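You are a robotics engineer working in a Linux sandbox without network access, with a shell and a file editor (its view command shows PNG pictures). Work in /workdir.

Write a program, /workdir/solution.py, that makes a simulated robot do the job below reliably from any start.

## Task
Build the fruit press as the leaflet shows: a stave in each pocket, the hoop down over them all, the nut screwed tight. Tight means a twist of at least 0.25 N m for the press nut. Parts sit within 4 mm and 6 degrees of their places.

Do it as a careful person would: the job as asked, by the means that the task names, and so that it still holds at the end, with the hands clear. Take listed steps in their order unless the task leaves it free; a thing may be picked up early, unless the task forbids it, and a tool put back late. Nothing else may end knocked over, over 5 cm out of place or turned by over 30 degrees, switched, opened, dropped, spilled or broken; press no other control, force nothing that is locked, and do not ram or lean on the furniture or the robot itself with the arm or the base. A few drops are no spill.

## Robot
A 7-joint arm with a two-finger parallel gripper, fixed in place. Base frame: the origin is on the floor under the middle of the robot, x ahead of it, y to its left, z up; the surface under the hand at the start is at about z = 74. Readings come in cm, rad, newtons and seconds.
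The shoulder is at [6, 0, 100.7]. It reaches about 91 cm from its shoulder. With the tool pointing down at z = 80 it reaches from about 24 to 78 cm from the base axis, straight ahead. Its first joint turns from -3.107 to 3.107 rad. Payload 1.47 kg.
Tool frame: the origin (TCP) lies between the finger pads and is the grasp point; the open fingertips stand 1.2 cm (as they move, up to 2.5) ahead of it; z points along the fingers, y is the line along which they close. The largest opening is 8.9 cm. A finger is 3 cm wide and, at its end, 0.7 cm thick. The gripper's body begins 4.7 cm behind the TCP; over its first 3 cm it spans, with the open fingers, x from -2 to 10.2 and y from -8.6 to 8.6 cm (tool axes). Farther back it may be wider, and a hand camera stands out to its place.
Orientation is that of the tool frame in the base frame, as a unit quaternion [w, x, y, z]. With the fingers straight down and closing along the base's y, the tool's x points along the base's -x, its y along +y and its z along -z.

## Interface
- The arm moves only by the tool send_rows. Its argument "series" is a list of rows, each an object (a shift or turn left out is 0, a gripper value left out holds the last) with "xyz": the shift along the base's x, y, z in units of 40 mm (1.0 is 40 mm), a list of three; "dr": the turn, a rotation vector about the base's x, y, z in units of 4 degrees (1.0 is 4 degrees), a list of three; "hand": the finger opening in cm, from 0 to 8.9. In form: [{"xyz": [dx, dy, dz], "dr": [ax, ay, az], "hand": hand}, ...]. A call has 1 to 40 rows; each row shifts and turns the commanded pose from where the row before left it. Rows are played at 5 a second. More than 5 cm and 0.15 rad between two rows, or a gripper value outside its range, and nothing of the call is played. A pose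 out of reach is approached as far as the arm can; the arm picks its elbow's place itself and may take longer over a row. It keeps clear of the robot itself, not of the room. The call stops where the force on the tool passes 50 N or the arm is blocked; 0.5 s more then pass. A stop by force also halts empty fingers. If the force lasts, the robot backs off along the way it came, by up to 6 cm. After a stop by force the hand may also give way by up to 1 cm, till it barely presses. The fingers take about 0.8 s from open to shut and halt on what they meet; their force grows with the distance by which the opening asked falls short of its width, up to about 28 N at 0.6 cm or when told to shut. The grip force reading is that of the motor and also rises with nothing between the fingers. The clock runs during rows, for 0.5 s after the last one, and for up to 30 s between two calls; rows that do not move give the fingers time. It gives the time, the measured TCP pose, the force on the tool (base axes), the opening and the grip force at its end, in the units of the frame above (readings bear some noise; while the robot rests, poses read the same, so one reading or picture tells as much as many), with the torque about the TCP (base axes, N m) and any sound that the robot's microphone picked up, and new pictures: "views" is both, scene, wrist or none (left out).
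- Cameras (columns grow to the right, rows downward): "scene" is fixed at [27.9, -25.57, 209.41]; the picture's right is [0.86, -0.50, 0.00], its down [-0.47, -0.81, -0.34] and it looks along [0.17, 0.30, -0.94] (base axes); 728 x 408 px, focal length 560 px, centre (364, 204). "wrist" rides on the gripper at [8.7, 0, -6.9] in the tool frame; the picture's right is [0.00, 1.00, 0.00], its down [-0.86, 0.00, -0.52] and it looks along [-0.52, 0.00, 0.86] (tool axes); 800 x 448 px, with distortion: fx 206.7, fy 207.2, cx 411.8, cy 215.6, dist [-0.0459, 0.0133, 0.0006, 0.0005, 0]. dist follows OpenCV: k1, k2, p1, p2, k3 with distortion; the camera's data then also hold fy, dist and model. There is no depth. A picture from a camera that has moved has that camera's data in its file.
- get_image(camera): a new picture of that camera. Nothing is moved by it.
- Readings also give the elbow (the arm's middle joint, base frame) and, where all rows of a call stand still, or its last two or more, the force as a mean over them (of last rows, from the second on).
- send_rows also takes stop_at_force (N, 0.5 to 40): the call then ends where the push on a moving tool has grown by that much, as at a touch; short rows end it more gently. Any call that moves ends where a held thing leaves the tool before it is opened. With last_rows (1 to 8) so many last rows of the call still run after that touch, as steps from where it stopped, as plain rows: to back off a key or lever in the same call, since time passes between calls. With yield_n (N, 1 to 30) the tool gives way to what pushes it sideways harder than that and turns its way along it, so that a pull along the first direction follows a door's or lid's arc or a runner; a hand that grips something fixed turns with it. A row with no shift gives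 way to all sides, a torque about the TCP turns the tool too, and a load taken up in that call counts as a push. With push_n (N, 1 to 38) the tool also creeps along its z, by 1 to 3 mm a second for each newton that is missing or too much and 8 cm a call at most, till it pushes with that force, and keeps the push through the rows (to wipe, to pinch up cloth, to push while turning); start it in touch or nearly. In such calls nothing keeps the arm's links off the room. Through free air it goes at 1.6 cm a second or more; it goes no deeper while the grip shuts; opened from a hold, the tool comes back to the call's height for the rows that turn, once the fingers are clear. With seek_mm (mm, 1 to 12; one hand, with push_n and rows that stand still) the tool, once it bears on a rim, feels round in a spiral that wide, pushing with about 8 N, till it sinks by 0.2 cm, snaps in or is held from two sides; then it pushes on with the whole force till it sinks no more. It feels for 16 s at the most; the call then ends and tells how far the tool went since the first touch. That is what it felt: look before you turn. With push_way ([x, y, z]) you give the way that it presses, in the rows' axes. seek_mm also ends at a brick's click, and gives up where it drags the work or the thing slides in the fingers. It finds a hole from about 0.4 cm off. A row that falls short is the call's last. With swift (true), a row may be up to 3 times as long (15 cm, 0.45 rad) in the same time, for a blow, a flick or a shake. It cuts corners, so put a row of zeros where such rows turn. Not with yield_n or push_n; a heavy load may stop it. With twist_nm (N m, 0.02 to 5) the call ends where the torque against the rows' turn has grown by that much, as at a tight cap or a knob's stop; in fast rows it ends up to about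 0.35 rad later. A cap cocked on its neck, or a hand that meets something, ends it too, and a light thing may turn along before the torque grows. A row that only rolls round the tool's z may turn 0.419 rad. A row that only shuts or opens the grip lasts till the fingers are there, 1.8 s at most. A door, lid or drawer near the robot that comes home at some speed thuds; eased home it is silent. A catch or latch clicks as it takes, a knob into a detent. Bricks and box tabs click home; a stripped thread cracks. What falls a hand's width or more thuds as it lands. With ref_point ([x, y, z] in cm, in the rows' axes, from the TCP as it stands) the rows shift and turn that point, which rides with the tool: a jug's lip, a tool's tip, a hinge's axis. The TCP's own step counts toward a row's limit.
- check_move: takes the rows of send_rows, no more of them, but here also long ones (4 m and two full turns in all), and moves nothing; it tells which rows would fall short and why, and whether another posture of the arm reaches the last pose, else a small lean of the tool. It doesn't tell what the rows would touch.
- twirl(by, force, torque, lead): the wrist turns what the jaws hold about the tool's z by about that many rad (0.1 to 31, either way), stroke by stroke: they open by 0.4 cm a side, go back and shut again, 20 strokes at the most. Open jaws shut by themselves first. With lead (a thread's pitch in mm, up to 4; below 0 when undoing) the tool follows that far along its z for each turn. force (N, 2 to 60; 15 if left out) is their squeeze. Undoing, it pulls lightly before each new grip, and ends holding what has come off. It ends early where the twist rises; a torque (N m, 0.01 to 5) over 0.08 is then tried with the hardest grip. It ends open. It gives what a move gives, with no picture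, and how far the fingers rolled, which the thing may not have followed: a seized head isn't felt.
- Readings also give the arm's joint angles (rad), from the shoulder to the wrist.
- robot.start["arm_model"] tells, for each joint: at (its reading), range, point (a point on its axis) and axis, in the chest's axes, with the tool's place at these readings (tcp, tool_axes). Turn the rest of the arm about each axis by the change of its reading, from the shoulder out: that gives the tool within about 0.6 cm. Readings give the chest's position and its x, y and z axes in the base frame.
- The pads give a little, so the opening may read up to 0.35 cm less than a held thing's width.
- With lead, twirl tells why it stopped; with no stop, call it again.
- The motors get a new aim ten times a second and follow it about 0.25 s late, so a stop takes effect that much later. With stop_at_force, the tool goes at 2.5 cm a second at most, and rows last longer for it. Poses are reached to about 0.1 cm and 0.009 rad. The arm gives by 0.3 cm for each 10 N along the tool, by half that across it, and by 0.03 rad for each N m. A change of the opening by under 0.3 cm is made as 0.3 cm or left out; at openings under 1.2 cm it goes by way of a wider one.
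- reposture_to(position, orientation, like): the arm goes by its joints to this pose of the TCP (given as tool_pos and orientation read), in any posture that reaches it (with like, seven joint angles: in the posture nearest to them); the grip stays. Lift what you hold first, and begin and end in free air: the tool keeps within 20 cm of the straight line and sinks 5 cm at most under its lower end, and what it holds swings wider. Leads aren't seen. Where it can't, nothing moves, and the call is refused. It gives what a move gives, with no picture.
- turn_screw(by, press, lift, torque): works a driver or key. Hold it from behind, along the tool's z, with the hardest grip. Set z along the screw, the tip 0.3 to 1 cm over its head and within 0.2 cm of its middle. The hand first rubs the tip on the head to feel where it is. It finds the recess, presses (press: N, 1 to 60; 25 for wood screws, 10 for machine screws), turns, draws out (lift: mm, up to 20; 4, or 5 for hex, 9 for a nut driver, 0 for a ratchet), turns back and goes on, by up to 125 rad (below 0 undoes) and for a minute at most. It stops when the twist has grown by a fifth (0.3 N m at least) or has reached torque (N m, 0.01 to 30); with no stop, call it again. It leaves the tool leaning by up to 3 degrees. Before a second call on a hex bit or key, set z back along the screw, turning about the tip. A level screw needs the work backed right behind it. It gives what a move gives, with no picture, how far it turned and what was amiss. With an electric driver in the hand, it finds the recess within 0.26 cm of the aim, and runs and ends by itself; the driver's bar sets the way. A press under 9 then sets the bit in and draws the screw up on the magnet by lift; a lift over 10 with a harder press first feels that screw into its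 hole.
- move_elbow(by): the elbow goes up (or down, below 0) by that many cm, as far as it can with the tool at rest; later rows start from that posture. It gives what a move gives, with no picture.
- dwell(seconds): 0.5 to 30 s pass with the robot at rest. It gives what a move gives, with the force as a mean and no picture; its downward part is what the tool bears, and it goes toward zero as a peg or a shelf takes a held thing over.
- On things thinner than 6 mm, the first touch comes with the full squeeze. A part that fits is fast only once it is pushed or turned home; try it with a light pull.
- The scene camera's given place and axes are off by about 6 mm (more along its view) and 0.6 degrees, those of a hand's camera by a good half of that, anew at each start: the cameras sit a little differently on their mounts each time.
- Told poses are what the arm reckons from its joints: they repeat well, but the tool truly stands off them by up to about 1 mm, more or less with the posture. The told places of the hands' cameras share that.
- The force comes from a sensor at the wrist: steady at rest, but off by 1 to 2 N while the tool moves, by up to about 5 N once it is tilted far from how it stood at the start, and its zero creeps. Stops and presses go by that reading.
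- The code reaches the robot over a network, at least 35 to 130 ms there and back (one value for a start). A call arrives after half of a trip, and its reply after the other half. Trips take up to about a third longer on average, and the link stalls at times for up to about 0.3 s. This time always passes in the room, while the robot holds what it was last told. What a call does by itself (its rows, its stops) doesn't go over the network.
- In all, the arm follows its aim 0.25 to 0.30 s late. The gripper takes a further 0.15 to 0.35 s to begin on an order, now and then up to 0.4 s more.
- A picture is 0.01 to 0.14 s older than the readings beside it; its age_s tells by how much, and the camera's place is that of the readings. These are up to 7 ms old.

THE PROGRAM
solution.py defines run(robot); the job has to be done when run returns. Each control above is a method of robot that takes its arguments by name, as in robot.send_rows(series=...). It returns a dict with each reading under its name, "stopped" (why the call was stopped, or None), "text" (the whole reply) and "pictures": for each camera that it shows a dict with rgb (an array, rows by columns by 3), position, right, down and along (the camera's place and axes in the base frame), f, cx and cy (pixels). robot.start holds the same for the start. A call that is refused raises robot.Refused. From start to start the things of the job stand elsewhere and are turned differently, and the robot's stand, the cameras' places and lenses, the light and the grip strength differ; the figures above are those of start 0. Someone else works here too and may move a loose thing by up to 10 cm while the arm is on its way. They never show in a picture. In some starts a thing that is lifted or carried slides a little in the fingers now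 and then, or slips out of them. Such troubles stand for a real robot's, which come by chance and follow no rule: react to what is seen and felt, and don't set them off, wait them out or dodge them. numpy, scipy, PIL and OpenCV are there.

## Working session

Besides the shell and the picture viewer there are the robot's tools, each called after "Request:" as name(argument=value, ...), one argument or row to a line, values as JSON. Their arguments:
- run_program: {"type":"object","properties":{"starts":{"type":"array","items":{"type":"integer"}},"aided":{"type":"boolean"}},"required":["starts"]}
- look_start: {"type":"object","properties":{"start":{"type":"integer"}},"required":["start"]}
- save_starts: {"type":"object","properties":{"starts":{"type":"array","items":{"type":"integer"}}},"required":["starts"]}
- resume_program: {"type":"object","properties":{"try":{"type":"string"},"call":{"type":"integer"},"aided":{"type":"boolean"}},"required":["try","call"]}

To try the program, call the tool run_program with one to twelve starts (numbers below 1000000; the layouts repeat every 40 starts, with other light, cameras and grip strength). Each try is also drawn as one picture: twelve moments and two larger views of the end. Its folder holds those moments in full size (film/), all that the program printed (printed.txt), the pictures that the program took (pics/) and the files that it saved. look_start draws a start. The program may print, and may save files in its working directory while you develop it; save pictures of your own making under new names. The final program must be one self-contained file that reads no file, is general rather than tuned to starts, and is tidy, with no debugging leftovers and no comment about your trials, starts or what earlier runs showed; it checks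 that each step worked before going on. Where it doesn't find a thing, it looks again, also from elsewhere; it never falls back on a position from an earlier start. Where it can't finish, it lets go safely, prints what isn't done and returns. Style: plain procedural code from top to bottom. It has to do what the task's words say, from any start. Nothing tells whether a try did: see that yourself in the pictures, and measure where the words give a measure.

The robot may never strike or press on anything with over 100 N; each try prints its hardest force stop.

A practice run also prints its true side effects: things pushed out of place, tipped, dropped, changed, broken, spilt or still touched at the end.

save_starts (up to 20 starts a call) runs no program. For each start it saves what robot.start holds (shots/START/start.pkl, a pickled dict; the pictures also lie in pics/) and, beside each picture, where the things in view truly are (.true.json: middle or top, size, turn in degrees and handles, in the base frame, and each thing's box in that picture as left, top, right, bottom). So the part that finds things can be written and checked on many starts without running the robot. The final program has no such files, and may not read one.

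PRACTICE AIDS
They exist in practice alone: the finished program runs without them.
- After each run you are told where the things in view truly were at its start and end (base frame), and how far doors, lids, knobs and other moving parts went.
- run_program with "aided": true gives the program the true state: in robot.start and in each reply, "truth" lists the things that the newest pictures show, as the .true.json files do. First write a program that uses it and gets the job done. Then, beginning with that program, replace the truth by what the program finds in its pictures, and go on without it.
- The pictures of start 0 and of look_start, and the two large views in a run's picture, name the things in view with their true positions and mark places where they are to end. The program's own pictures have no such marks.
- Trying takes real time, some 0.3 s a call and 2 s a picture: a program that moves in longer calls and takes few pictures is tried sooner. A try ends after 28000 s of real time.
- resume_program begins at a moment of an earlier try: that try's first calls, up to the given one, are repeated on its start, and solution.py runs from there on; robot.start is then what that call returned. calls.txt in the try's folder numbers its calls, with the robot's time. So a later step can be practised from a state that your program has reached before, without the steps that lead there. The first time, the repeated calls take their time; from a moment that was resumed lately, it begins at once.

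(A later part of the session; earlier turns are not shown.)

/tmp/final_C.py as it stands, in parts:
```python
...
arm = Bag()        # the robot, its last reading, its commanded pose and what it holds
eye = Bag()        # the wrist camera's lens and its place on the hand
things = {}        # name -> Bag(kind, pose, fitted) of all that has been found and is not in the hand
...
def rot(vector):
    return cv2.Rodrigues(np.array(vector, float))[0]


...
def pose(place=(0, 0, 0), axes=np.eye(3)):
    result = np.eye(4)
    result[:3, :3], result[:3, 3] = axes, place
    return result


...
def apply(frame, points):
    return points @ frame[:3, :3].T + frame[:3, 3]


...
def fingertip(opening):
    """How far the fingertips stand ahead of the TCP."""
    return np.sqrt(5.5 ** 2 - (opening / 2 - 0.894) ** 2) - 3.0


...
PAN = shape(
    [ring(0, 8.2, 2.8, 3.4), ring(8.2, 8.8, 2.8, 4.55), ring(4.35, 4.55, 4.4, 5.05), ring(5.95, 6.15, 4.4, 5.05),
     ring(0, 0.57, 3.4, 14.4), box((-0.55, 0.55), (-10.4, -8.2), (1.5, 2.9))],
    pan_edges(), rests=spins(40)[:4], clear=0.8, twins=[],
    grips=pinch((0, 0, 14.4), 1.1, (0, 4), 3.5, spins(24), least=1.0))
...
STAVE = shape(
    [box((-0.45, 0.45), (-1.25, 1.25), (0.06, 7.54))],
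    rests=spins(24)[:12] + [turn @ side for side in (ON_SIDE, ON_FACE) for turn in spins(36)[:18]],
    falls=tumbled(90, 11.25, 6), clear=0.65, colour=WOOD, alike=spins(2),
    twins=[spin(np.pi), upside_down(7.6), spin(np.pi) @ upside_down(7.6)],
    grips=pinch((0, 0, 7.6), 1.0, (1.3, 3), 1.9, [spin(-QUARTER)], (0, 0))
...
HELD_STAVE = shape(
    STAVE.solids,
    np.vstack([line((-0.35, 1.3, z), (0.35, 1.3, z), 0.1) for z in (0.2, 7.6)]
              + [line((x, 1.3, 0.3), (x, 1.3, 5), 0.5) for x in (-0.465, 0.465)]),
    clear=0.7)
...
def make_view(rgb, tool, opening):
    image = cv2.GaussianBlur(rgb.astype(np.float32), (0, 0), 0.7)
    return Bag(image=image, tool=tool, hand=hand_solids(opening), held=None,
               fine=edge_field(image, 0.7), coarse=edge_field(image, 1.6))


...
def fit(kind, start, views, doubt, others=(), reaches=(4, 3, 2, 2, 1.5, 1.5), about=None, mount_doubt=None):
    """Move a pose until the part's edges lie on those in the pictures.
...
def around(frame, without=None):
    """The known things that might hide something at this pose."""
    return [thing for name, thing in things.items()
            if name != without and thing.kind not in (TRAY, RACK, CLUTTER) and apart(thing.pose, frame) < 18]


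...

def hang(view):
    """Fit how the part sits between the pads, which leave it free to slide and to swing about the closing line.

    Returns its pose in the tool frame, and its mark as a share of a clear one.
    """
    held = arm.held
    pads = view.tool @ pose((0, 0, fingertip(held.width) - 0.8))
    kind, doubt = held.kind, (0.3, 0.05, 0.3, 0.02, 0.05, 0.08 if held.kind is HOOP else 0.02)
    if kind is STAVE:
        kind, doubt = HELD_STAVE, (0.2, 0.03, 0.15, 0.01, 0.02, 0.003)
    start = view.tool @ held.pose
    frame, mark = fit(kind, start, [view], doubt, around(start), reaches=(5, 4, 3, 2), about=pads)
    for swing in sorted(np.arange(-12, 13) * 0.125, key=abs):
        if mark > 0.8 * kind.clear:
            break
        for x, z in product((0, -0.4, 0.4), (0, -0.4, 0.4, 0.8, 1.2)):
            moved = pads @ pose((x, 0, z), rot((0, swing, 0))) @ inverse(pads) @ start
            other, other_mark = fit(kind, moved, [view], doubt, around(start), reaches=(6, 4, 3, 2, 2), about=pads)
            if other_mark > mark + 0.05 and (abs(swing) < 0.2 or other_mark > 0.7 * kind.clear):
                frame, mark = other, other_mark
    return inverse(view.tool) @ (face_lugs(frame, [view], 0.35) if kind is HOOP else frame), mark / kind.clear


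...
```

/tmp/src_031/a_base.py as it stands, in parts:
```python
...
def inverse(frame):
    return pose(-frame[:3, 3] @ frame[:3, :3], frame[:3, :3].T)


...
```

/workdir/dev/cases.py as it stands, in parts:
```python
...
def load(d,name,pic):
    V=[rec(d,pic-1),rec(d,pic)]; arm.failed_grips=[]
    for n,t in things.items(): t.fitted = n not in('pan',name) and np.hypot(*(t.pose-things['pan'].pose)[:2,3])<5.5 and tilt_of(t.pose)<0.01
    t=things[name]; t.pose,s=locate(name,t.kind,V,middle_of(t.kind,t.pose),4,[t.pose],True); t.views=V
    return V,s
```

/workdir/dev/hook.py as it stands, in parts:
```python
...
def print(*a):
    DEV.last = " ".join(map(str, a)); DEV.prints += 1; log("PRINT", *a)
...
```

```bash
cd /workdir && grep -n "HELD_STAVE = " -B2 -A6 src/b_parts.py; cat > /tmp/hg.py <<'E'
exec(open('/tmp/final_C.py').read())
import pickle,json,glob,time
np.set_printoptions(precision=2,suppress=True,linewidth=160)
recs=[pickle.load(open(f,'rb')) for f in sorted(glob.glob('/workdir/runs/036_start379/v*.pkl'))]
r=[x for x in recs if x['held'] and 'stave' in x['held'][0]][0]
vars(eye).update(r['eye']); arm.shoulder=r['shoulder']
things['pan']=Bag(kind=PAN,pose=r['things']['pan'],fitted=False)
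for n in (113,142,168,221,245,304,331,353):
    j=json.load(open(f'/workdir/runs/035_start379/pics/{n:03d}_wrist.json'))
    cam=pose(j['position'],Rotation.from_matrix(np.c_[j['right'],j['down'],j['along']]).as_matrix())
    tool=cam@inverse(eye.told_mount)
    v=make_view(cv2.imread(f'/workdir/runs/035_start379/pics/{n:03d}_wrist.png')[...,::-1].copy(),tool,1.01)
    arm.held=v.held=Bag(name='s',kind=STAVE,pose=r['held'][1],first_pose=r['held'][1],width=1.01)
    t=time.time(); p,s=hang(v); t=time.time()-t
    start=tool@arm.held.pose; pads=tool@pose((0,0,fingertip(1.01)-.8)); res=[]
    for sw in np.arange(-4,5)*.125:
        for x,z in product((0,-.4,.4,.8,1.2,1.6,2),(0,-.4,.4,.8,1.2)):
            moved=pads@pose((x,0,z),rot((0,sw,0)))@inverse(pads)@start
            f,m=fit(HELD_STAVE,moved,[v],(0.2,0.03,0.15,0.01,0.02,0.003),around(start),reaches=(6,4,3,2,2),about=pads)
            res.append((m/HELD_STAVE.clear,sw,x,z))
    print(n,'hang',round(s,2),p[:3,3],f'{t:.2f}s','best',np.array(sorted(res)[::-1][:3]).ravel())
E
python3 /tmp/hg.py
```

```text
177-CLUTTER = shape([box((-14, 26), (11, 45), (11.9, 12))])
178-# Of a stave in the hand, the camera sees only one narrow side, with rounded corners.
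179:HELD_STAVE = shape(
180-    STAVE.solids,
181-    np.vstack([line((-0.35, 1.3, z), (0.35, 1.3, z), 0.1) for z in (0.2, 7.6)]
182-              + [line((x, 1.3, 0.3), (x, 1.3, 5), 0.5) for x in (-0.465, 0.465)]),
183-    clear=0.7)
184-STAVES = [f"stave {number}" for number in range(10)]
185-PARTS = {"hoop": HOOP, "plate": PLATE, "strainer": STRAINER, "nut": NUT, "spacer": SPACER, "washer": WASHER}
113 hang 1.09 [-0.09 -0.03  8.2 ] 0.01s best [ 1.1   0.12 -0.4   0.4   1.09  0.   -0.4   0.8   1.09  0.   -0.4   0.4 ]
142 hang 0.91 [-0.14 -0.05  8.17] 0.00s best [ 0.92  0.   -0.4   0.4   0.92  0.   -0.4   0.    0.91  0.    0.    0.  ]
168 hang 0.98 [ 0.77 -0.12  9.07] 0.07s best [ 1.04 -0.5   0.8   1.2   1.   -0.25  1.6   1.2   0.99 -0.25  2.    0.8 ]
221 hang 0.9 [-0.5  -0.02  8.13] 0.07s best [ 0.98 -0.38  1.2   0.8   0.98 -0.38  0.8   1.2   0.98 -0.38  1.6   0.8 ]
245 hang 0.88 [ 0.06 -0.09  8.27] 0.00s best [ 0.92  0.   -0.4   0.8   0.91  0.   -0.4   0.4   0.9   0.    0.    0.4 ]
304 hang 1.11 [-0.12 -0.03  8.18] 0.00s best [ 1.12  0.   -0.4   0.4   1.11  0.   -0.4   0.    1.11  0.    0.    0.  ]
331 hang 1.07 [-0.16 -0.03  8.15] 0.00s best [ 1.08  0.   -0.4   0.4   1.08  0.   -0.4   0.    1.07  0.    0.    0.  ]
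353 hang 1.03 [-0.14 -0.02  8.11] 0.00s best [ 1.04  0.   -0.4   0.4   1.04  0.   -0.4   0.    1.03  0.    0.    0.  ]
```

```bash
cd /workdir && cat > /tmp/hg2.py <<'E'
src=open('/tmp/final_C.py').read()
exec(src)
import pickle,glob,re,inspect as I
np.set_printoptions(precision=2,suppress=True,linewidth=160)
body=re.search(r'^def hang\(.*?\n(?=\n\n)',src,re.S|re.M)[0]
new=body.replace('def hang','def hang2').replace("    for swing in sorted","    sure = mark > 0.8 * kind.clear\n    for swing in sorted").replace("if mark > 0.8 * kind.clear:\n            break","if sure or (abs(swing) > 0.55 and mark > 0.8 * kind.clear):\n            break").replace("(0, -0.4, 0.4), (0,","(0, -0.4, 0.4, -0.8, 0.8, -1.2, 1.2), (0,")
exec(new)
N=0
for f in sorted(glob.glob('/workdir/runs/02[0-9]_*/v*.pkl')+glob.glob('/workdir/runs/03*/v*.pkl')):
    r=pickle.load(open(f,'rb'))
    if not(r['held'] and 'stave' in r['held'][0]) or r['opening']>1.3: continue
    vars(eye).update(r['eye']); arm.shoulder=r['shoulder']; things.clear()
    things['pan']=Bag(kind=PAN,pose=r['things']['pan'],fitted=False)
    v=make_view(r['rgb'],r['tool'],r['opening'])
    arm.held=v.held=Bag(name='s',kind=STAVE,pose=r['held'][1],first_pose=r['held'][1],width=r['opening'])
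    N+=1; st=v.tool@arm.held.pose; pads=v.tool@pose((0,0,fingertip(1.01)-.8))
    _,m=fit(HELD_STAVE,st,[v],(0.2,0.03,0.15,0.01,0.02,0.003),around(st),reaches=(5,4,3,2),about=pads)
    if m>0.8*HELD_STAVE.clear: continue
    out=[]
    for h in (hang,hang2):
        p,s=h(v); out.append((p[0,3].round(1),p[2,3].round(1),np.arctan2(-p[0,2],-p[2,2]).round(2),round(s,2)))
    tr=''
    c=[t for t in r['truth'] or [] if t['name'].startswith('stave') and 'board' not in t['name']]
    if c:
        b=min(c,key=lambda t:np.linalg.norm(apply(st,STAVE.middle)-t['centre'])); tr=f"true mid {apply(inverse(v.tool),np.array(b['centre']))[[0,2]]} tilt {b['tilt']}"
    print(f[14:-4],round(m/.7,2),*[np.array(o,float) for o in out],tr)
print(N)
E
timeout 560 python3 /tmp/hg2.py | tail -45
```

```text
Traceback (most recent call last):
  File "/tmp/hg2.py", line 17, in <module>
    _,m=fit(HELD_STAVE,st,[v],(0.2,0.03,0.15,0.01,0.02,0.003),around(st),reaches=(5,4,3,2),about=pads)
        ~~~^^^^^^^^^^^^^^^^^^^^^^^^^^^^^^^^^^^^^^^^^^^^^^^^^^^^^^^^^^^^^^^^^^^^^^^^^^^^^^^^^^^^^^^^^^^
  File "<string>", line 502, in fit
  File "<string>", line 420, in outline
  File "<string>", line 407, in in_sight
AttributeError: 'types.SimpleNamespace' object has no attribute 'size'
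```

```bash
cd /workdir; ls; ls src; wc -l src/*.py; cat dev/ed.py; grep -n "^def " src/f_handle.py src/z_run.py
```

```text
dev
pics
runs
shots
solution.py
src
start0
a_base.py
b_parts.py
c_vision.py
d_arm.py
e_find.py
f_handle.py
z_run.py
  170 src/a_base.py
  185 src/b_parts.py
  198 src/c_vision.py
  263 src/d_arm.py
  287 src/e_find.py
  586 src/f_handle.py
  143 src/z_run.py
 1832 total
import re
def sub(f,a,b,n=1):
    s=open(f).read(); assert s.count(a)>=1,(f,a[:60]); assert n==0 or s.count(a)==n,(f,a[:60],s.count(a)); open(f,'w').write(s.replace(a,b))
def fn(f,name,new):
    s=open(f).read(); m=re.search(r'^def %s\(.*?(?=^\S|\Z)'%name,s,re.S|re.M) if False else re.search(r'^def %s\(.*?\n(?=\n\n\S|\n*\Z)'%name,s,re.S|re.M)
    assert m,(f,name); open(f,'w').write(s[:m.start()]+new.strip('\n')+'\n'+s[m.end():])
A,B,C,D,E_,F,Z=['/workdir/src/%s.py'%n for n in 'a_base b_parts c_vision d_arm e_find f_handle z_run'.split()]
src/f_handle.py:5:def easiest(grip, goals):
src/f_handle.py:12:def has_room(heights, tool, width):
src/f_handle.py:17:def free_spots(kind, near, heights):
src/f_handle.py:30:def handy_grips(kind, place, heights):
src/f_handle.py:41:def set_down_goals(kind, grip, attitude_there, spots, heights):
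src/f_handle.py:48:def plan_to_stand(kind, place, spots, heights):
src/f_handle.py:57:def plan(name, seat):
src/f_handle.py:84:def grasp(name, frame, grip):
src/f_handle.py:110:def take(name, frame, grip):
src/f_handle.py:125:def drag(name):
src/f_handle.py:155:def tool_for(goal):
src/f_handle.py:160:def held_height():
src/f_handle.py:164:def hang(view):
src/f_handle.py:187:def let_go(spare, rise):
src/f_handle.py:195:def set_down(goal, doubt=0.7):
src/f_handle.py:206:def put_aside():
src/f_handle.py:220:def press():
src/f_handle.py:225:def move_pan(frame):
src/f_handle.py:231:def pan_is_there(view, least=0.55):
src/f_handle.py:243:def refind_pan():
src/f_handle.py:256:def pan_is_handy():
src/f_handle.py:261:def over_spindle(roll, tips, opening=3.0):
src/f_handle.py:267:def check_heights():
src/f_handle.py:283:def slide_pan():
src/f_handle.py:310:def fetch_pan():
src/f_handle.py:322:def way_round(start, end):
src/f_handle.py:336:def bring(goal):
src/f_handle.py:342:def measure_held(view, goal):
src/f_handle.py:360:def hover(seat, above):
src/f_handle.py:374:def insert(goal, mouth, entry, offsets, force):
src/f_handle.py:388:def lower(height, force):
src/f_handle.py:395:def spiral(step):
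src/f_handle.py:401:def touch(name, kind, seat):
src/f_handle.py:421:def put_stave(seat):
src/f_handle.py:439:def sits(kind, frame, goal, within):
src/f_handle.py:446:def see_seated(name, kind, seat):
src/f_handle.py:463:def put_hoop(seat):
src/f_handle.py:474:def thread_on(seat, entry):
src/f_handle.py:485:def put_on_spindle(seat):
src/f_handle.py:506:def turned(angle):
src/f_handle.py:512:def stroke(last_roll=LAST_ROLL):
src/f_handle.py:519:def start_nut(seat):
src/f_handle.py:525:def see_nut():
src/f_handle.py:537:def regrip(nut):
src/f_handle.py:552:def tighten():
src/f_handle.py:561:def screw_down():
src/z_run.py:8:def withdraw():
src/z_run.py:16:def found_on_press(name, kind, seat):
src/z_run.py:33:def track(name, kind, seat, last_seen, sure):
src/z_run.py:46:def prepare():
src/z_run.py:60:def install(name, kind, seat, put):
src/z_run.py:100:def fill_pocket(seat):
src/z_run.py:110:def fit_nut():
src/z_run.py:122:def run(robot):
```

```bash
cd /workdir; cat src/f_handle.py
```

```text
# ---------------------------------------------------------------- taking a part

def easiest(grip, goals):
    """The goals for a part in this grip that the arm can reach and rise from, the easiest first."""
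    tools = np.reshape(goals, (-1, 4, 4)) @ grip.tool
    costs = strain(tools) + strain(pose(7 * UP) @ tools)
    return [goals[index] for index in np.argsort(costs) if costs[index] < np.inf]


def has_room(heights, tool, width):
    """Whether the hand, from a little open to shut on a part of this width, keeps above the heights."""
    return dip(heights, tool, hand_skin(width, min(width + 1.6, 8.9))) < -0.04


def free_spots(kind, near, heights):
    """Flat places on and between the boards with room to set a part down and take it afresh, the nearest first."""
    footprint = skin_of([ring(0, max(np.hypot(*kind.skin.T[:2]).max() + 0.7, 3), 0, 0.1)], 0.5)
    places = [afield(reach, angle, 0) for reach in np.arange(36, 71, 1.5) for angle in np.arange(-1.8, 1.8, 0.03)]
    spots = []
    for place in sorted(places, key=lambda place: np.linalg.norm(place - near)):
        if inset(place) > 3 and all(np.hypot(*(place - spot)[:2]) > 4 for spot in spots):
            under = heights[cells(footprint + place)]
            if np.ptp(under) < 0.3 and under.max() < BOARD + 0.3:
                spots.append(place + UP * under.max())
    return spots[:14]


def handy_grips(kind, place, heights):
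    """The grips that arm and hand have room for at a part's pose, the best first, each with its frame on the part."""
    choices = [(place @ twin, grip) for twin in [np.eye(4)] + kind.twins for grip in kind.grips]
    tools = np.array([frame @ grip.tool for frame, grip in choices])
    costs = (strain(tools) + strain(tools @ pose(-7 * UP))) / 2 + [grip.cost for _, grip in choices]
    costs += sum(1.0 / (1 + np.linalg.norm(tools - failed, axis=(1, 2))) for failed in arm.failed_grips)
    for index in np.argsort(costs)[:np.isfinite(costs).sum()]:
        if has_room(heights, tools[index], choices[index][1].width):
            yield choices[index]


def set_down_goals(kind, grip, attitude_there, spots, heights):
    """Poses at the spots, in one attitude but any turn, at which the hand can let go of a part."""
    rest = resting(kind, attitude_there, 0)
    goals = easiest(grip, [pose(spot) @ turn @ rest for spot in spots for turn in spins(12)])
    return [goal for goal in goals[:60] if has_room(heights, goal @ grip.tool, grip.width)]


def plan_to_stand(kind, place, spots, heights):
    """A grip and a free spot to stand a part upright. A squat part may be let go leaning, as it rights itself."""
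    for frame, grip in handy_grips(kind, place, heights):
        ease = np.clip(grip.pitch, -0.35, 0.35) if kind in (NUT, SPACER) and abs(grip.pitch) > 0.8 else 0
        if grip.tool[2, 2] < 0.1 and abs(grip.tool[2, 1]) < 0.1:
            for goal in set_down_goals(kind, grip, pose(axes=rot(-ease * grip.tool[:3, 1])), spots, heights):
                return frame, grip, goal, False


def plan(name, seat):
    """Choose a grip and where to take the part.

    That is its seat if it can go there, else upright to a free spot, else to where it can be stood up.
    Returns the part's pose as the grip counts it, the grip, the goal, and whether that is the seat;
    None where no grip will do.
    """
    kind, place = things[name].kind, things[name].pose
    over_staves = kind is HOOP and apart(place, things["pan"].pose @ seat) < 0.6
    heights = terrain(0.25, without=[name] + STAVES * int(over_staves))
    for frame, grip in handy_grips(kind, place, heights):
        if grip.seats:
            for goal in easiest(grip, [things["pan"].pose @ seat @ turn for turn in kind.alike]):
                return frame, grip, goal, True
    spots = free_spots(kind, place[:3, 3], heights)
    choice = plan_to_stand(kind, place, spots, heights)
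    if choice:
        return choice
    for frame, grip in islice(handy_grips(kind, place, heights), 5):
        goals = set_down_goals(kind, grip, squared(frame), spots, heights)
        for goal in sorted(goals, key=lambda goal: goal[:3, 2] @ heading(bearing(goal[:3, 3])))[:8]:
            choice = choice or (frame, grip, goal, False)
            if plan_to_stand(kind, goal, spots, heights):
                return frame, grip, goal, False
    return choice


def grasp(name, frame, grip):
    """Shut the fingers on a thing, after a last look at it."""
    thing = things[name]
    travel(frame @ grip.tool @ pose(-7 * UP), hand=min(grip.width + 1.6, 8.9))
    view, others = snap(), around(frame, name)
    if angle_between(frame, squared(frame)) < 0.01:
        frame, _ = fit(thing.kind, frame, [view], (*LEVEL[:5], 0.004), others, reaches=(5, 4, 3, 2, 1.5))
    else:
        frame, _ = fit(thing.kind, frame, thing.views + [view], LOOSE, others, reaches=(3, 2, 1.5, 1.5))
    if agreement(thing.kind, frame, [view], others) < 0.5 * thing.kind.clear:
        raise Trouble("it is no longer where it was")
    thing.pose, tool = frame, frame @ grip.tool
    arm.failed_grips.append(tool)
    go(tool @ pose(-3 * UP))
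    if feel(tool, 6, 0.3) and apart(arm.tool, tool) > 0.3:
        raise Trouble("the fingers met something on the way to it")
    go(tool)
    settle(tool)
    set_hand(0)
    if abs(arm.opening - grip.width) > 0.5:
        raise Trouble("the fingers missed it")
    error = inverse(tool) @ arm.tool
    in_hand = inverse(grip.tool @ pose(error[:3, 3] * (1, 0, 1), rot(turn_of(error) * (0, 1, 0))))
    arm.held = Bag(name=name, kind=thing.kind, pose=in_hand, first_pose=in_hand, width=arm.opening)


def take(name, frame, grip):
    """Pick a part up. One that lies under the pan's rim is first drawn out."""
    grasp(name, frame, grip)
    part = things.pop(name)
    points = apply(part.pose, part.kind.skin) - things["pan"].pose[:3, 3]
    distances = np.hypot(*points.T[:2])
    under = (distances < PAN_RADIUS) & (points[:, 2] < PAN_UNDERSIDE)
    if under.any():
        go(shifted(arm.aim, UP * np.clip(PAN_UNDERSIDE - 0.2 - points[under, 2].max(), 0.1, 1.2)), step=0.7)
        outward = heading(azimuth(points[distances.argmin()]))
        feel(shifted(arm.aim, (PAN_RADIUS + 0.5 - distances.min()) * outward), 6, 0.3)
    go(shifted(arm.aim, UP * (2.2 if part.kind is STAVE else 1.2)), step=0.7)
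    arm.failed_grips.pop()


def drag(name):
    """Slide a part that no grip reaches toward open ground, pressing on its top with the shut fingertips."""
    part, heights = things[name], terrain(0.25, without=[name])
    points, middle = apply(part.pose, part.kind.skin), middle_of(part.kind, part.pose)

    def crowding(shift):
        way = points[::7] + np.linspace(0.2, 1, 5)[:, None, None] * shift
        astray = max(0, 3 - inset(middle + shift)) + max(0, abs(reach_of(middle + shift) - 50) - 10)
        return np.mean(heights[cells(way)] > way[..., 2] + 0.3) + 0.01 * astray

    shift = min((5 * heading(angle) for angle in np.linspace(0, 2 * np.pi, 72, endpoint=False)), key=crowding)
    top = points[points[:, 2] > points[:, 2].max() - 0.2]
    spots = top[::len(top) // 80 + 1]
    backing = (np.linalg.norm(spots[:, None] - top, axis=2) < 0.7).sum(1)
    attitudes = [(tip @ turn)[:3, :3] @ attitude(0) for tip in spins(1) + tipped(20, 8) for turn in spins(12)]
    lowest_corners = [np.r_[np.clip(-10 * axes[2, :2], -1, 1) * (1.4, 0.6), fingertip(0)] for axes in attitudes]
    tools = np.array([pose(spot - axes @ corner, axes)
                      for spot in spots for axes, corner in zip(attitudes, lowest_corners)])
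    costs = np.repeat(0.2 * np.linalg.norm(spots - middle, axis=1) - 1.5 * backing / backing.max(), len(attitudes))
    costs += strain(tools) + strain(tools @ pose(-7 * UP))
    for tool in tools[np.argsort(costs)[:np.isfinite(costs).sum()]]:
        if all(dip(heights, shifted(tool, share * shift), hand_skin(0)) < 0 for share in (0, 0.5, 1)):
            travel(tool @ pose(-4 * UP), hand=0)
            if feel(tool @ pose(0.3 * UP), 3, 0.2):
                play(between(arm.aim, shifted(arm.aim, shift), 0.4), push_n=4, push_way=[0, 0, -1])
            part.pose, part.views = shifted(part.pose, shift), []
            return go(arm.aim @ pose(-4 * UP))
    raise Trouble("the fingers cannot reach it")


def tool_for(goal):
    """The tool's pose that puts the held part at a goal."""
    return goal @ inverse(arm.held.pose)


def held_height():
    return (arm.tool @ arm.held.pose)[2, 3]


def hang(view):
    """Fit how the part sits between the pads, which leave it free to slide and to swing about the closing line.

    Returns its pose in the tool frame, and its mark as a share of a clear one.
    """
    held = arm.held
    pads = view.tool @ pose((0, 0, fingertip(held.width) - 0.8))
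    kind, doubt = held.kind, (0.3, 0.05, 0.3, 0.02, 0.05, 0.08 if held.kind is HOOP else 0.02)
    if kind is STAVE:
        kind, doubt = HELD_STAVE, (0.2, 0.03, 0.15, 0.01, 0.02, 0.003)
    start = view.tool @ held.pose
    frame, mark = fit(kind, start, [view], doubt, around(start), reaches=(5, 4, 3, 2), about=pads)
    for swing in sorted(np.arange(-12, 13) * 0.125, key=abs):
        if mark > 0.8 * kind.clear:
            break
        for x, z in product((0, -0.4, 0.4), (0, -0.4, 0.4, 0.8, 1.2)):
            moved = pads @ pose((x, 0, z), rot((0, swing, 0))) @ inverse(pads) @ start
            other, other_mark = fit(kind, moved, [view], doubt, around(start), reaches=(6, 4, 3, 2, 2), about=pads)
            if other_mark > mark + 0.05 and (abs(swing) < 0.2 or other_mark > 0.7 * kind.clear):
                frame, mark = other, other_mark
    return inverse(view.tool) @ (face_lugs(frame, [view], 0.35) if kind is HOOP else frame), mark / kind.clear


def let_go(spare, rise):
    """Open the fingers a little and rise clear of the part."""
    width, arm.held = arm.opening, None
    set_hand(min(width + spare, 8.9))
    with suppress(Trouble):
        go(shifted(arm.aim, rise * UP), step=1.0)


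def set_down(goal, doubt=0.7):
    """Stand the held part on a free spot, feeling for the last stretch."""
    name, kind = arm.held.name, arm.held.kind
    travel(tool_for(shifted(goal, UP * (doubt + 0.8))))
    go(tool_for(shifted(goal, UP * doubt)))
    feel(tool_for(shifted(goal, -0.4 * UP)), 3, 0.1)
    frame = goal if tilt_of(goal) > 0.4 else levelled(goal, goal[2, 3])
    things[name] = Bag(kind=kind, pose=frame, fitted=False, views=[])
    let_go(1.6, 3)


def put_aside():
    """Set the held part down on the nearest free spot, upright if that is easy, else as it hangs."""
    held, heights = arm.held, terrain(0.25)
    frame, grip = arm.tool @ held.pose, Bag(tool=inverse(held.pose), width=round(held.width, 1))
    spots = free_spots(held.kind, frame[:3, 3], heights)
    upright = [np.eye(4)] if tilt_of(frame) < 0.6 else []
    for attitude_there in upright + [pose(axes=frame[:3, :3]), pose(axes=attitude(0)) @ held.pose]:
        for goal in set_down_goals(held.kind, grip, attitude_there, spots, heights - 1.5):
            return set_down(goal, 3.0)
    raise Trouble("there is no room to set it down")


# ---------------------------------------------------------------- keeping track of the pan

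def press():
    """The names of the pan and of all that sits in it."""
    return ["pan"] + [name for name, thing in things.items() if thing.fitted]


def move_pan(frame):
    change = levelled(frame, TABLE) @ inverse(things["pan"].pose)
    for name in press():
        things[name].pose = change @ things[name].pose


def pan_is_there(view, least=0.55):
    """Whether a picture shows the pan about where it was, this clearly at least. A small shift is noted."""
    pan = things["pan"].pose
    others = around(pan, "pan")
    frame, mark = fit(PAN, pan, [view], (0.1, 0.1, 0.005, 0.0005, 0.0005, 0.01), others, reaches=(5, 4, 3, 2, 1.5))
    rival, rival_mark = fit(PAN, pan, [view], LEVEL, others, reaches=(12, 9, 6, 4, 3, 2, 1.5))
    if mark < least * PAN.clear or (rival_mark > mark + 0.1 and apart(rival, frame) > 0.6):
        return False
    move_pan(frame)
    return True


def refind_pan():
    """Find the pan afresh, with all that sits in it, after it may have been moved."""
    centre = things["pan"].pose[:3, 3]
    views = glance(centre + 4 * UP, 36)
    frame, share = locate("pan", PAN, views, centre, 16, [things["pan"].pose])
    if share < 0.55:
        raise Trouble("the pan is no longer to be seen")
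    move_pan(frame)
    views = [look(frame[:3, 3] + 4 * UP, 28, turn, 0.3) for turn in (-1.5, 0, 1.5)]
    move_pan(face_spout(fit(PAN, frame, views, LEVEL, around(frame, "pan"))[0], views, spins(180)))
    move_pan(fit(PAN, things["pan"].pose, views, (*LEVEL[:5], 0.01), around(frame, "pan"), reaches=(3, 2, 1.5, 1.5))[0])


def pan_is_handy():
    """Whether upright fingers reach all the pan's pockets."""
    return 33 < reach_of(things["pan"].pose[:3, 3]) < 63.4


def over_spindle(roll, tips, opening=3.0):
    """The tool over the spindle with its fingertips at a height."""
    centre = things["pan"].pose[:3, 3]
    return pose((*centre[:2], tips + fingertip(opening)), attitude(bearing(centre) + roll))


def check_heights():
    """Touch the spindle's tip to check the heights that the arm tells, and correct them where they are off."""
    top = over_spindle(0, TABLE + SPINDLE_TOP, 0)
    travel(shifted(top, 2 * UP), hand=0)
    settle(shifted(top, 2 * UP), within=0.15)
    touched = feel(shifted(top, -UP), 4, 0.25)
    error = arm.tool[2, 3] - top[2, 3]
    go(shifted(top, 3 * UP))
    if not touched or abs(error) > 0.8:
        raise Trouble("the spindle is not where it was seen")
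    if abs(error) > 0.15:
        arm.height_error += error
        arm.aim = shifted(arm.aim, -error * UP)
        raise Trouble(f"the heights were off by {error:.2f} cm")


def slide_pan():
    """Slide the pan by its spindle to the nearest free place where it is handy.

    It is too heavy to lift clear, and a very short pull only rocks it on its feet.
    """
    centre, heights = things["pan"].pose[:3, 3], terrain(without=press())
    footprint = skin_of([ring(0, 9.7, 0, 0.1)], 0.7)

    def effort(place):
        crowding = np.mean(heights[cells(footprint + np.linspace(centre, place, 8)[:, None])] > TABLE + 0.5)
        return np.linalg.norm(place - centre) + 500 * crowding + max(0, 4 - inset(place))

    reach = np.clip(reach_of(centre) - 2.5, 36, 62.3)
    place = min((afield(reach, bearing(centre) + angle, TABLE) for angle in np.linspace(-0.2, 0.2, 41)), key=effort)
    choice = next(handy_grips(PAN, things["pan"].pose, terrain(0.25, without=["pan"])), None)
    if not choice:
        raise Trouble("the fingers cannot reach the pan's spindle")
    grasp("pan", *choice)
    start = arm.tool
    try:
        go(shifted(arm.aim, 0.35 * UP))
        feel(shifted(arm.aim, place - centre), 25, 0.4)
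    finally:
        move_pan(shifted(things["pan"].pose, (arm.tool - start)[:3, 3]))
        let_go(2.4, 5)


def fetch_pan():
    """Bring the pan to where it is handy."""
    for _ in range(4):
        refind_pan()
        if pan_is_handy():
            return
        slide_pan()
    raise Trouble("the pan cannot be brought within reach")


# ---------------------------------------------------------------- putting a part in its place

def way_round(start, end):
    """Waypoints for a stave that keep it outside the pan on its way to the end, as far as the arm's reach allows."""
    centre = things["pan"].pose[:3, 3] * (1, 1, 0)
    (first, distance), (last, radius) = ((azimuth(each[:3, 3] - centre), np.hypot(*(each[:3, 3] - centre)[:2]))
                                         for each in (start, end))
    sweep = wrap(last - first)
    sweep = np.sign(sweep) * max(0, abs(sweep) - np.arccos(min(1, radius / distance)))
    way = []
    for angle in last - np.linspace(sweep, 0, int(abs(sweep) / 0.5) + 2):
        places = [centre + UP * end[2, 3] + length * heading(angle) for length in np.linspace(radius, 5.2, 12)]
        way.append(pose(next((place for place in places if 27 < reach_of(place) < 68.7), places[-1]), end[:3, :3]))
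    return way[:-1] + [shifted(way[-1], UP * max(0, dip(terrain(1.0), way[-1], STAVE.skin) + 0.7))]


def bring(goal):
    """Carry the held part to a pose at the pan."""
    way = way_round(arm.tool @ arm.held.pose, goal) if arm.held.kind is STAVE else [goal]
    travel(*[tool_for(each) for each in way])


def measure_held(view, goal):
    """Note how the part at this goal sits in the hand. A stave that shows poorly there is looked at beside the pan."""
    held, centre = arm.held, things["pan"].pose[:3, 3]
    in_hand, share = hang(view)
    doubtful = held.kind is STAVE and share < 0.8
    if doubtful:
        beside = afield(reach_of(centre) + np.copysign(13, 46 - reach_of(centre)), bearing(centre), goal[2, 3])
        bring(pose(beside, goal[:3, :3]))
        in_hand, share = max((in_hand, share), hang(snap()), key=lambda entry: entry[1])
        if share < 0.5:
            raise Trouble("it does not hang in the fingers as it should")
    held.pose = in_hand
    if np.dot(in_hand[:3, 2], held.first_pose[:3, 2]) < np.cos(0.3):
        raise Trouble("it has swung round in the fingers")
    if doubtful:
        bring(goal)


def hover(seat, above):
    """Carry the held part to a pose given from its seat, and look at how it and the pan stand."""
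    for least in (0.78, 0.65, 0.55):
        if not pan_is_handy():
            raise Trouble("the pan has been moved out of reach")
        goal = things["pan"].pose @ above @ seat
        bring(goal)
        view = snap()
        if pan_is_there(view, least):
            return measure_held(view, goal)
        refind_pan()
    raise Trouble("the pan does not stay in its place")


def insert(goal, mouth, entry, offsets, force):
    """Lower the held part `entry` cm into an opening at the height `mouth`; where it lands on the edge, try beside."""
    for offset in offsets:
        aim = shifted(goal, offset + UP * (mouth - goal[2, 3]))
        above = tool_for(shifted(aim, 0.45 * UP))
        go(shifted(arm.aim, UP * max(0, above[2, 3] - arm.aim[2, 3])), above, step=1.5)
        settle(above, arm.held.pose[:3, 3])
        feel(tool_for(shifted(aim, -UP * (entry + 0.3))), force, 0.12)
        if held_height() < mouth - entry:
            return
    go(shifted(arm.aim, UP))
    raise Trouble("it does not go in")


def lower(height, force):
    """Slide the entered part on down to a height, as far as it goes with a light push."""
    for _ in range(2):
        if not feel(shifted(arm.aim, UP * (height - held_height())), force, 0.25) or held_height() < height + 0.3:
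            return


def spiral(step):
    """Offsets at which to try an opening: the middle, then two rings around it."""
    return [np.zeros(3)] + [turns * step * heading(2 * np.pi * k / count)
                            for turns, count in ((1, 6), (2, 10)) for k in range(count)]


def touch(name, kind, seat):
    """Press lightly on a part's top with the fingertips, if need be astride the spindle, and note whether it sits."""
    goal = things["pan"].pose @ seat
    opening, above = (0, 1.9) if kind is STAVE else (2.0, 3.4)
    upright = rot(-lean_and_roll(arm.aim)[0]) @ arm.aim[:3, :3]
    top = pose(goal[:3, 3] + UP * (2 * kind.middle[2] + fingertip(opening)), upright)
    go(shifted(top, above * UP), hand=opening)
    settle(shifted(top, above * UP), within=0.15)
    touched = feel(shifted(top, -0.65 * UP), 4, 0.25)
    if touched and arm.tool[2, 3] > top[2, 3] + 0.25:
        feel(shifted(top, -0.65 * UP), 12, 0.15)
    proud = arm.tool[2, 3] - top[2, 3]
    go(shifted(top, (above + 0.6) * UP))
    if not touched:
        raise Trouble("it is not in its place")
    things[name] = Bag(kind=kind, pose=shifted(goal, UP * proud * (proud > 0.3)), fitted=proud <= 0.3, views=[])
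    if proud > 0.3:
        raise Trouble("it stands proud")


def put_stave(seat):
    """Bring a stave in from outside the ring, between its neighbours, and down into its pocket."""
    name, outward = arm.held.name, seat[:3, 3] * (1, 1, 0) / 5.2
    hover(seat, pose(5.3 * outward + 2.4 * UP))
    goal = things["pan"].pose @ seat
    outward = things["pan"].pose[:3, :3] @ outward
    along, offset = np.cross(UP, outward), (arm.tool @ arm.held.pose - goal)[:3, 3]
    over = shifted(goal, UP * max(offset[2], 2.4))
    go(tool_for(shifted(over, offset @ outward * outward)), step=1.2)
    if feel(tool_for(over), 8, 0.5) or (offset[2] > 3.5 and feel(tool_for(shifted(goal, 2.4 * UP)), 6, 0.4)):
        raise Trouble("it does not pass between its neighbours")
    offsets = [a * along + b * outward for b in (0, 0.2, -0.2) for a in (0, 0.14, -0.14, 0.28, -0.28)]
    insert(goal, goal[2, 3] + 1.7, 0.4, offsets, 10)
    lower(goal[2, 3] + 0.05, 10)
    let_go(0.6, 3.8)
    touch(name, STAVE, seat)


def sits(kind, frame, goal, within):
    """Whether a part at this pose is in its place. Only the hoop can lie there turned the wrong way."""
    square = kind is not HOOP or min(angle_between(frame, goal @ turn) for turn in kind.alike) < 0.08
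    off = np.linalg.norm(middle_of(kind, frame) - middle_of(kind, goal))
    return square and abs(frame[2, 2]) > 0.995 and off < within


def see_seated(name, kind, seat):
    """Look whether a part that was just let go sits in its place, and note where it is."""
    goal = things["pan"].pose @ seat
    view, others = snap(), around(goal)
    doubt = (0.08, 0.08, 0.5, 0.02, 0.02, 0.1)
    fits = [fit(kind, shifted(goal, UP * lift), [view], doubt, others)
            for lift in np.arange(0, SPINDLE_TOP - seat[2, 3], 0.6)]
    frame, mark = max(fits, key=lambda entry: entry[1] + 0.05 * (apart(entry[0], goal) < 0.6))
    if mark < 0.5 * kind.clear:
        raise Trouble("it is not on the press")
    frame = face_lugs(frame, [view], 0.35) if kind is HOOP else frame
    good = sits(kind, frame, goal, 0.25 + 0.025 * apart(goal, view.tool @ eye.mount))
    things[name] = Bag(kind=kind, pose=goal if good else frame, fitted=good, views=[])
    if not good:
        raise Trouble("it does not sit right")


def put_hoop(seat):
    """Lower the hoop over the spindle and down over the staves' tops."""
    hover(seat, pose(UP * (SPINDLE_TOP + 0.9 - seat[2, 3])))
    goal = things["pan"].pose @ seat
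    go(tool_for(shifted(goal, UP * (held_height() - goal[2, 3]))))
    insert(goal, goal[2, 3] + 1.6, 0.6, spiral(0.2), 4)
    lower(goal[2, 3], 5)
    let_go(1.0, 5)
    see_seated("hoop", HOOP, seat)


def thread_on(seat, entry):
    """Lower the held part over the spindle's tip."""
    for _ in range(3):
        hover(seat, pose(UP * (SPINDLE_TOP + 0.9 - seat[2, 3])))
        insert(things["pan"].pose @ seat, TABLE + SPINDLE_TOP, entry, spiral(0.15), 5)
        if pan_is_there(snap()):
            return
        go(shifted(arm.aim, 2 * UP))
    raise Trouble("the pan does not stay in its place")


def put_on_spindle(seat):
    """Take a part down the spindle as far as the hand has room; from there it slides."""
    name, kind = arm.held.name, arm.held.kind
    thread_on(seat, 0.8)
    goal = things["pan"].pose @ seat
    room = dip(terrain(), tool_for(goal), hand_skin(round(arm.opening, 1), round(arm.opening + 0.9, 1)))
    lower(goal[2, 3] + max(0.05, min(room + 0.3, SPINDLE_TOP - seat[2, 3] - 1)), 7)
    let_go(0.9, 5)
    if kind in (SPACER, WASHER):
        touch(name, kind, seat)
    else:
        see_seated(name, kind, seat)


# ---------------------------------------------------------------- screwing the nut down

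NUT_SEAT = TABLE + 13.0     # the height of the nut's underside when it bears on the washer
LAST_ROLL = -1.7            # the wrist's roll at the end of a stroke
TIGHT = 0.55                # N m: the twist asked for, with a margin


def turned(angle):
    """The commanded pose turned about the upright axis of the held nut."""
    axis = pose((arm.aim @ arm.held.pose)[:3, 3])
    return axis @ spin(angle) @ inverse(axis) @ arm.aim


def stroke(last_roll=LAST_ROLL):
    """Turn the nut until the wrist has this roll, pressing lightly. True where the twist has begun to rise."""
    sweep = last_roll - lean_and_roll(arm.aim)[1]
    angles = np.linspace(0, sweep, int(abs(sweep) / 0.14) + 2)[1:]
    return play([turned(angle) for angle in angles], push_n=5, twist_nm=0.2)


def start_nut(seat):
    """Set the nut on the spindle's tip and give it its first turn."""
    thread_on(seat, 0.3)
    stroke()


def see_nut():
    """Let go of the nut and look from above how it stands on the spindle. None where it is not there."""
    arm.held = None
    set_hand(4.3)
    go(over_spindle(lean_and_roll(arm.aim)[1], TABLE + SPINDLE_TOP + 2.8))
    view, top = snap(), things["pan"].pose @ pose((0, 0, SPINDLE_TOP - 1))
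    guesses = [shifted(top @ turn, UP * lift) for turn in spins(36)[:18] for lift in (-0.4, 0.2)]
    guess = max(guesses, key=lambda frame: agreement(NUT, frame, [view]))
    nut, mark = fit(NUT, guess, [view], (0.05, 0.05, 0.5, 0.01, 0.01, 0.2))
    return nut if mark > 0.5 * NUT.clear else None


def regrip(nut):
    """Turn the wrist back and grip the nut's hub across its wings."""
    roll = LAST_ROLL + 0.8 + (azimuth(nut[:3, 0]) - bearing(nut[:3, 3]) - LAST_ROLL - 0.8) % np.pi
    tool = over_spindle(roll, TABLE + SPINDLE_TOP - 0.8)
    go(shifted(tool, 3.6 * UP))
    if feel(tool, 6, 0.4) and apart(arm.tool, tool) > 0.5:
        raise Trouble("the fingers met its wings")
    settle(tool)
    set_hand(0)
    if abs(arm.opening - 3.0) > 0.4:
        raise Trouble("the fingers missed it")
    in_hand = inverse(arm.tool) @ pose(nut[:3, 3], rot(UP * azimuth(tool[:3, 0])))
    arm.held = Bag(name="nut", kind=NUT, pose=in_hand, width=arm.opening)


def tighten():
    """Turn on in small steps until the wrist feels the nut's twist. False where it does not come."""
    while lean_and_roll(arm.aim)[1] > LAST_ROLL - 0.2:
        play([turned(-0.05)] * 3)
        if arm.torque[2] > TIGHT:
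            return True
    return False


def screw_down():
    """Turn the nut, stroke by stroke, until it is tight on the washer. False where it has come off the spindle."""
    tight = False
    for _ in range(40):
        try:
            nut = see_nut()
            if nut is None:
                refind_pan()
                travel(over_spindle(0, TABLE + SPINDLE_TOP + 2.8))
                nut = see_nut()
            if nut is None:
                return False
            down = nut[2, 3] < NUT_SEAT + 0.4
            if tight and down:
                return True
            tight = False
            regrip(nut)
            if stroke():
                if down:
                    tight = tighten()
                else:
                    stroke(2.2)
        except Trouble as trouble:
            print(f"nut: {trouble}")
    let_go(1.3, 4)
    raise Trouble("the nut does not screw down")
```

```bash
cd /workdir; cat src/z_run.py
```

```text
# ---------------------------------------------------------------- the job

ATTEMPTS = 20       # for each part


def withdraw():
    """After a mishap, open fingers that hold nothing a little, and rise."""
    with suppress(Trouble):
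        if not arm.held:
            set_hand(min(arm.opening + 1.0, 8.9))
            go(shifted(arm.aim, 6 * UP), step=1.0)


def found_on_press(name, kind, seat):
    """Look whether a part that was lost over the pan has dropped into its place. A small one is also felt for."""
    centre = things["pan"].pose[:3, 3]
    if not pan_is_there(look(centre + 4 * UP, 30, pitch=0.3), 0.7):
        refind_pan()
    goal = things["pan"].pose @ seat
    seen = inspect(name, kind, goal, 0.7 if kind in (SPACER, WASHER) else 0.85)
    astray = seen and np.hypot(*(middle_of(kind, things[name].pose) - goal[:3, 3])[:2]) > 1.2
    if kind in (STAVE, SPACER, WASHER) and not astray and pan_is_handy():
        things.pop(name, None)
        above = over_spindle(0, TABLE + SPINDLE_TOP + 3)
        with suppress(Trouble):
            travel(shifted(above, (goal - above)[:3, 3] * (1, 1, 0)))
            touch(name, kind, seat)
    return name in things


def track(name, kind, seat, last_seen, sure):
    """Make sure where a part is, and whether it is in its place already."""
    for board, looks in ((things["rack"], BARE_RACK), (things["tray"], TRAY)):
        if not sure and lies_on(board, last_seen, 5):
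            follow_board(board, looks)
    if name in things and not (sure and things[name].views):
        inspect(name, kind, things[name].pose)
    over_pan = np.hypot(*(last_seen - things["pan"].pose[:3, 3])[:2]) < 10
    if name not in things and not (over_pan and found_on_press(name, kind, seat)):
        find(name, kind, last_seen)
    things[name].fitted = kind is not NUT and sits(kind, things[name].pose, things["pan"].pose @ seat, 0.35)


def prepare():
    """Find everything, with the pan within reach and the heights checked, before a part is taken."""
    for _ in range(7):
        try:
            survey()
            if not pan_is_handy():
                fetch_pan()
            return check_heights()
        except Trouble as trouble:
            print(f"looking round: {trouble}")
            withdraw()
    raise Trouble("the parts were not all found, so nothing has been built")


def install(name, kind, seat, put):
    """Bring one part to its seat (a pose in the pan's frame), starting over after a mishap."""
    last_seen, sure, misses, stuck = things["pan"].pose[:3, 3], True, 0, 0
    arm.failed_grips = []
    for _ in range(ATTEMPTS):
        try:
            if arm.held and (misses > 1 or arm.held.name != name or not pan_is_handy()):
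                put_aside()
            if arm.held:
                refind_pan()
            else:
                if not pan_is_handy():
                    fetch_pan()
                if name in things:
                    last_seen = middle_of(kind, things[name].pose)
                track(name, kind, seat, last_seen, sure)
                if things[name].fitted:
                    return
                choice = plan(name, seat)
                if not choice:
                    stuck += 1
                    drag(name)
                    continue
                frame, grip, goal, to_seat = choice
                place, misses = inverse(things["pan"].pose) @ goal, 0 if to_seat else 2
                take(name, frame, grip)
                if not to_seat:
                    set_down(goal)
                    continue
            put(place)
            return
        except Trouble as trouble:
            print(f"{name}: {trouble}")
            last_seen, sure, misses = arm.tool[:3, 3], False, misses + 1
            withdraw()
            if stuck > 3:
                break
    raise Trouble(f"the {name} is not in its place")


def fill_pocket(seat):
    """Put the loose stave that is nearest to the pan into a pocket; if that fails, the next one."""
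    names = [name for name in STAVES if name not in press()]
    names.sort(key=lambda name: apart(things[name].pose, things["pan"].pose) if name in things else 0)
    for name in names[:3]:
        with suppress(Trouble):
            return install(name, STAVE, seat, put_stave)
    raise Trouble("a pocket is still without its stave")


def fit_nut():
    """Start the nut on the spindle and screw it tight."""
    for _ in range(3):
        pan = things["pan"].pose
        seat = spin(bearing(pan[:3, 3]) + 1.5 - azimuth(pan[:3, 0])) @ pose((0, 0, NUT_SEAT - TABLE))
        install("nut", NUT, seat, start_nut)
        if screw_down():
            return
        print("nut: it has come off the spindle")
    raise Trouble("the nut does not stay on the spindle")


def run(robot):
    """Build the press in the leaflet's order."""
    try:
        wake(robot)
        prepare()
        install("strainer", STRAINER, pose((0, 0, 3.4)), put_on_spindle)
        install("plate", PLATE, pose((0, 0, 4.8)), put_on_spindle)
        for turn in spins(10):
            fill_pocket(turn @ pose((5.2, 0, 3.4)))
        install("hoop", HOOP, pose((0, 0, 9.4)), put_hoop)
        install("spacer", SPACER, pose((0, 0, 9.0)), put_on_spindle)
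        install("washer", WASHER, pose((0, 0, 12.2)), put_on_spindle)
        fit_nut()
        print("The press is built.")
    except Exception as trouble:
        order = ["strainer", "plate", *STAVES, "hoop", "spacer", "washer", "nut"]
        left = [name for name in order if name not in press()]
        print(f"Not done: {trouble}. Still to be fitted: {', '.join(left)}.")
        with suppress(Trouble):
            if arm.held:
                put_aside()
    withdraw()
```

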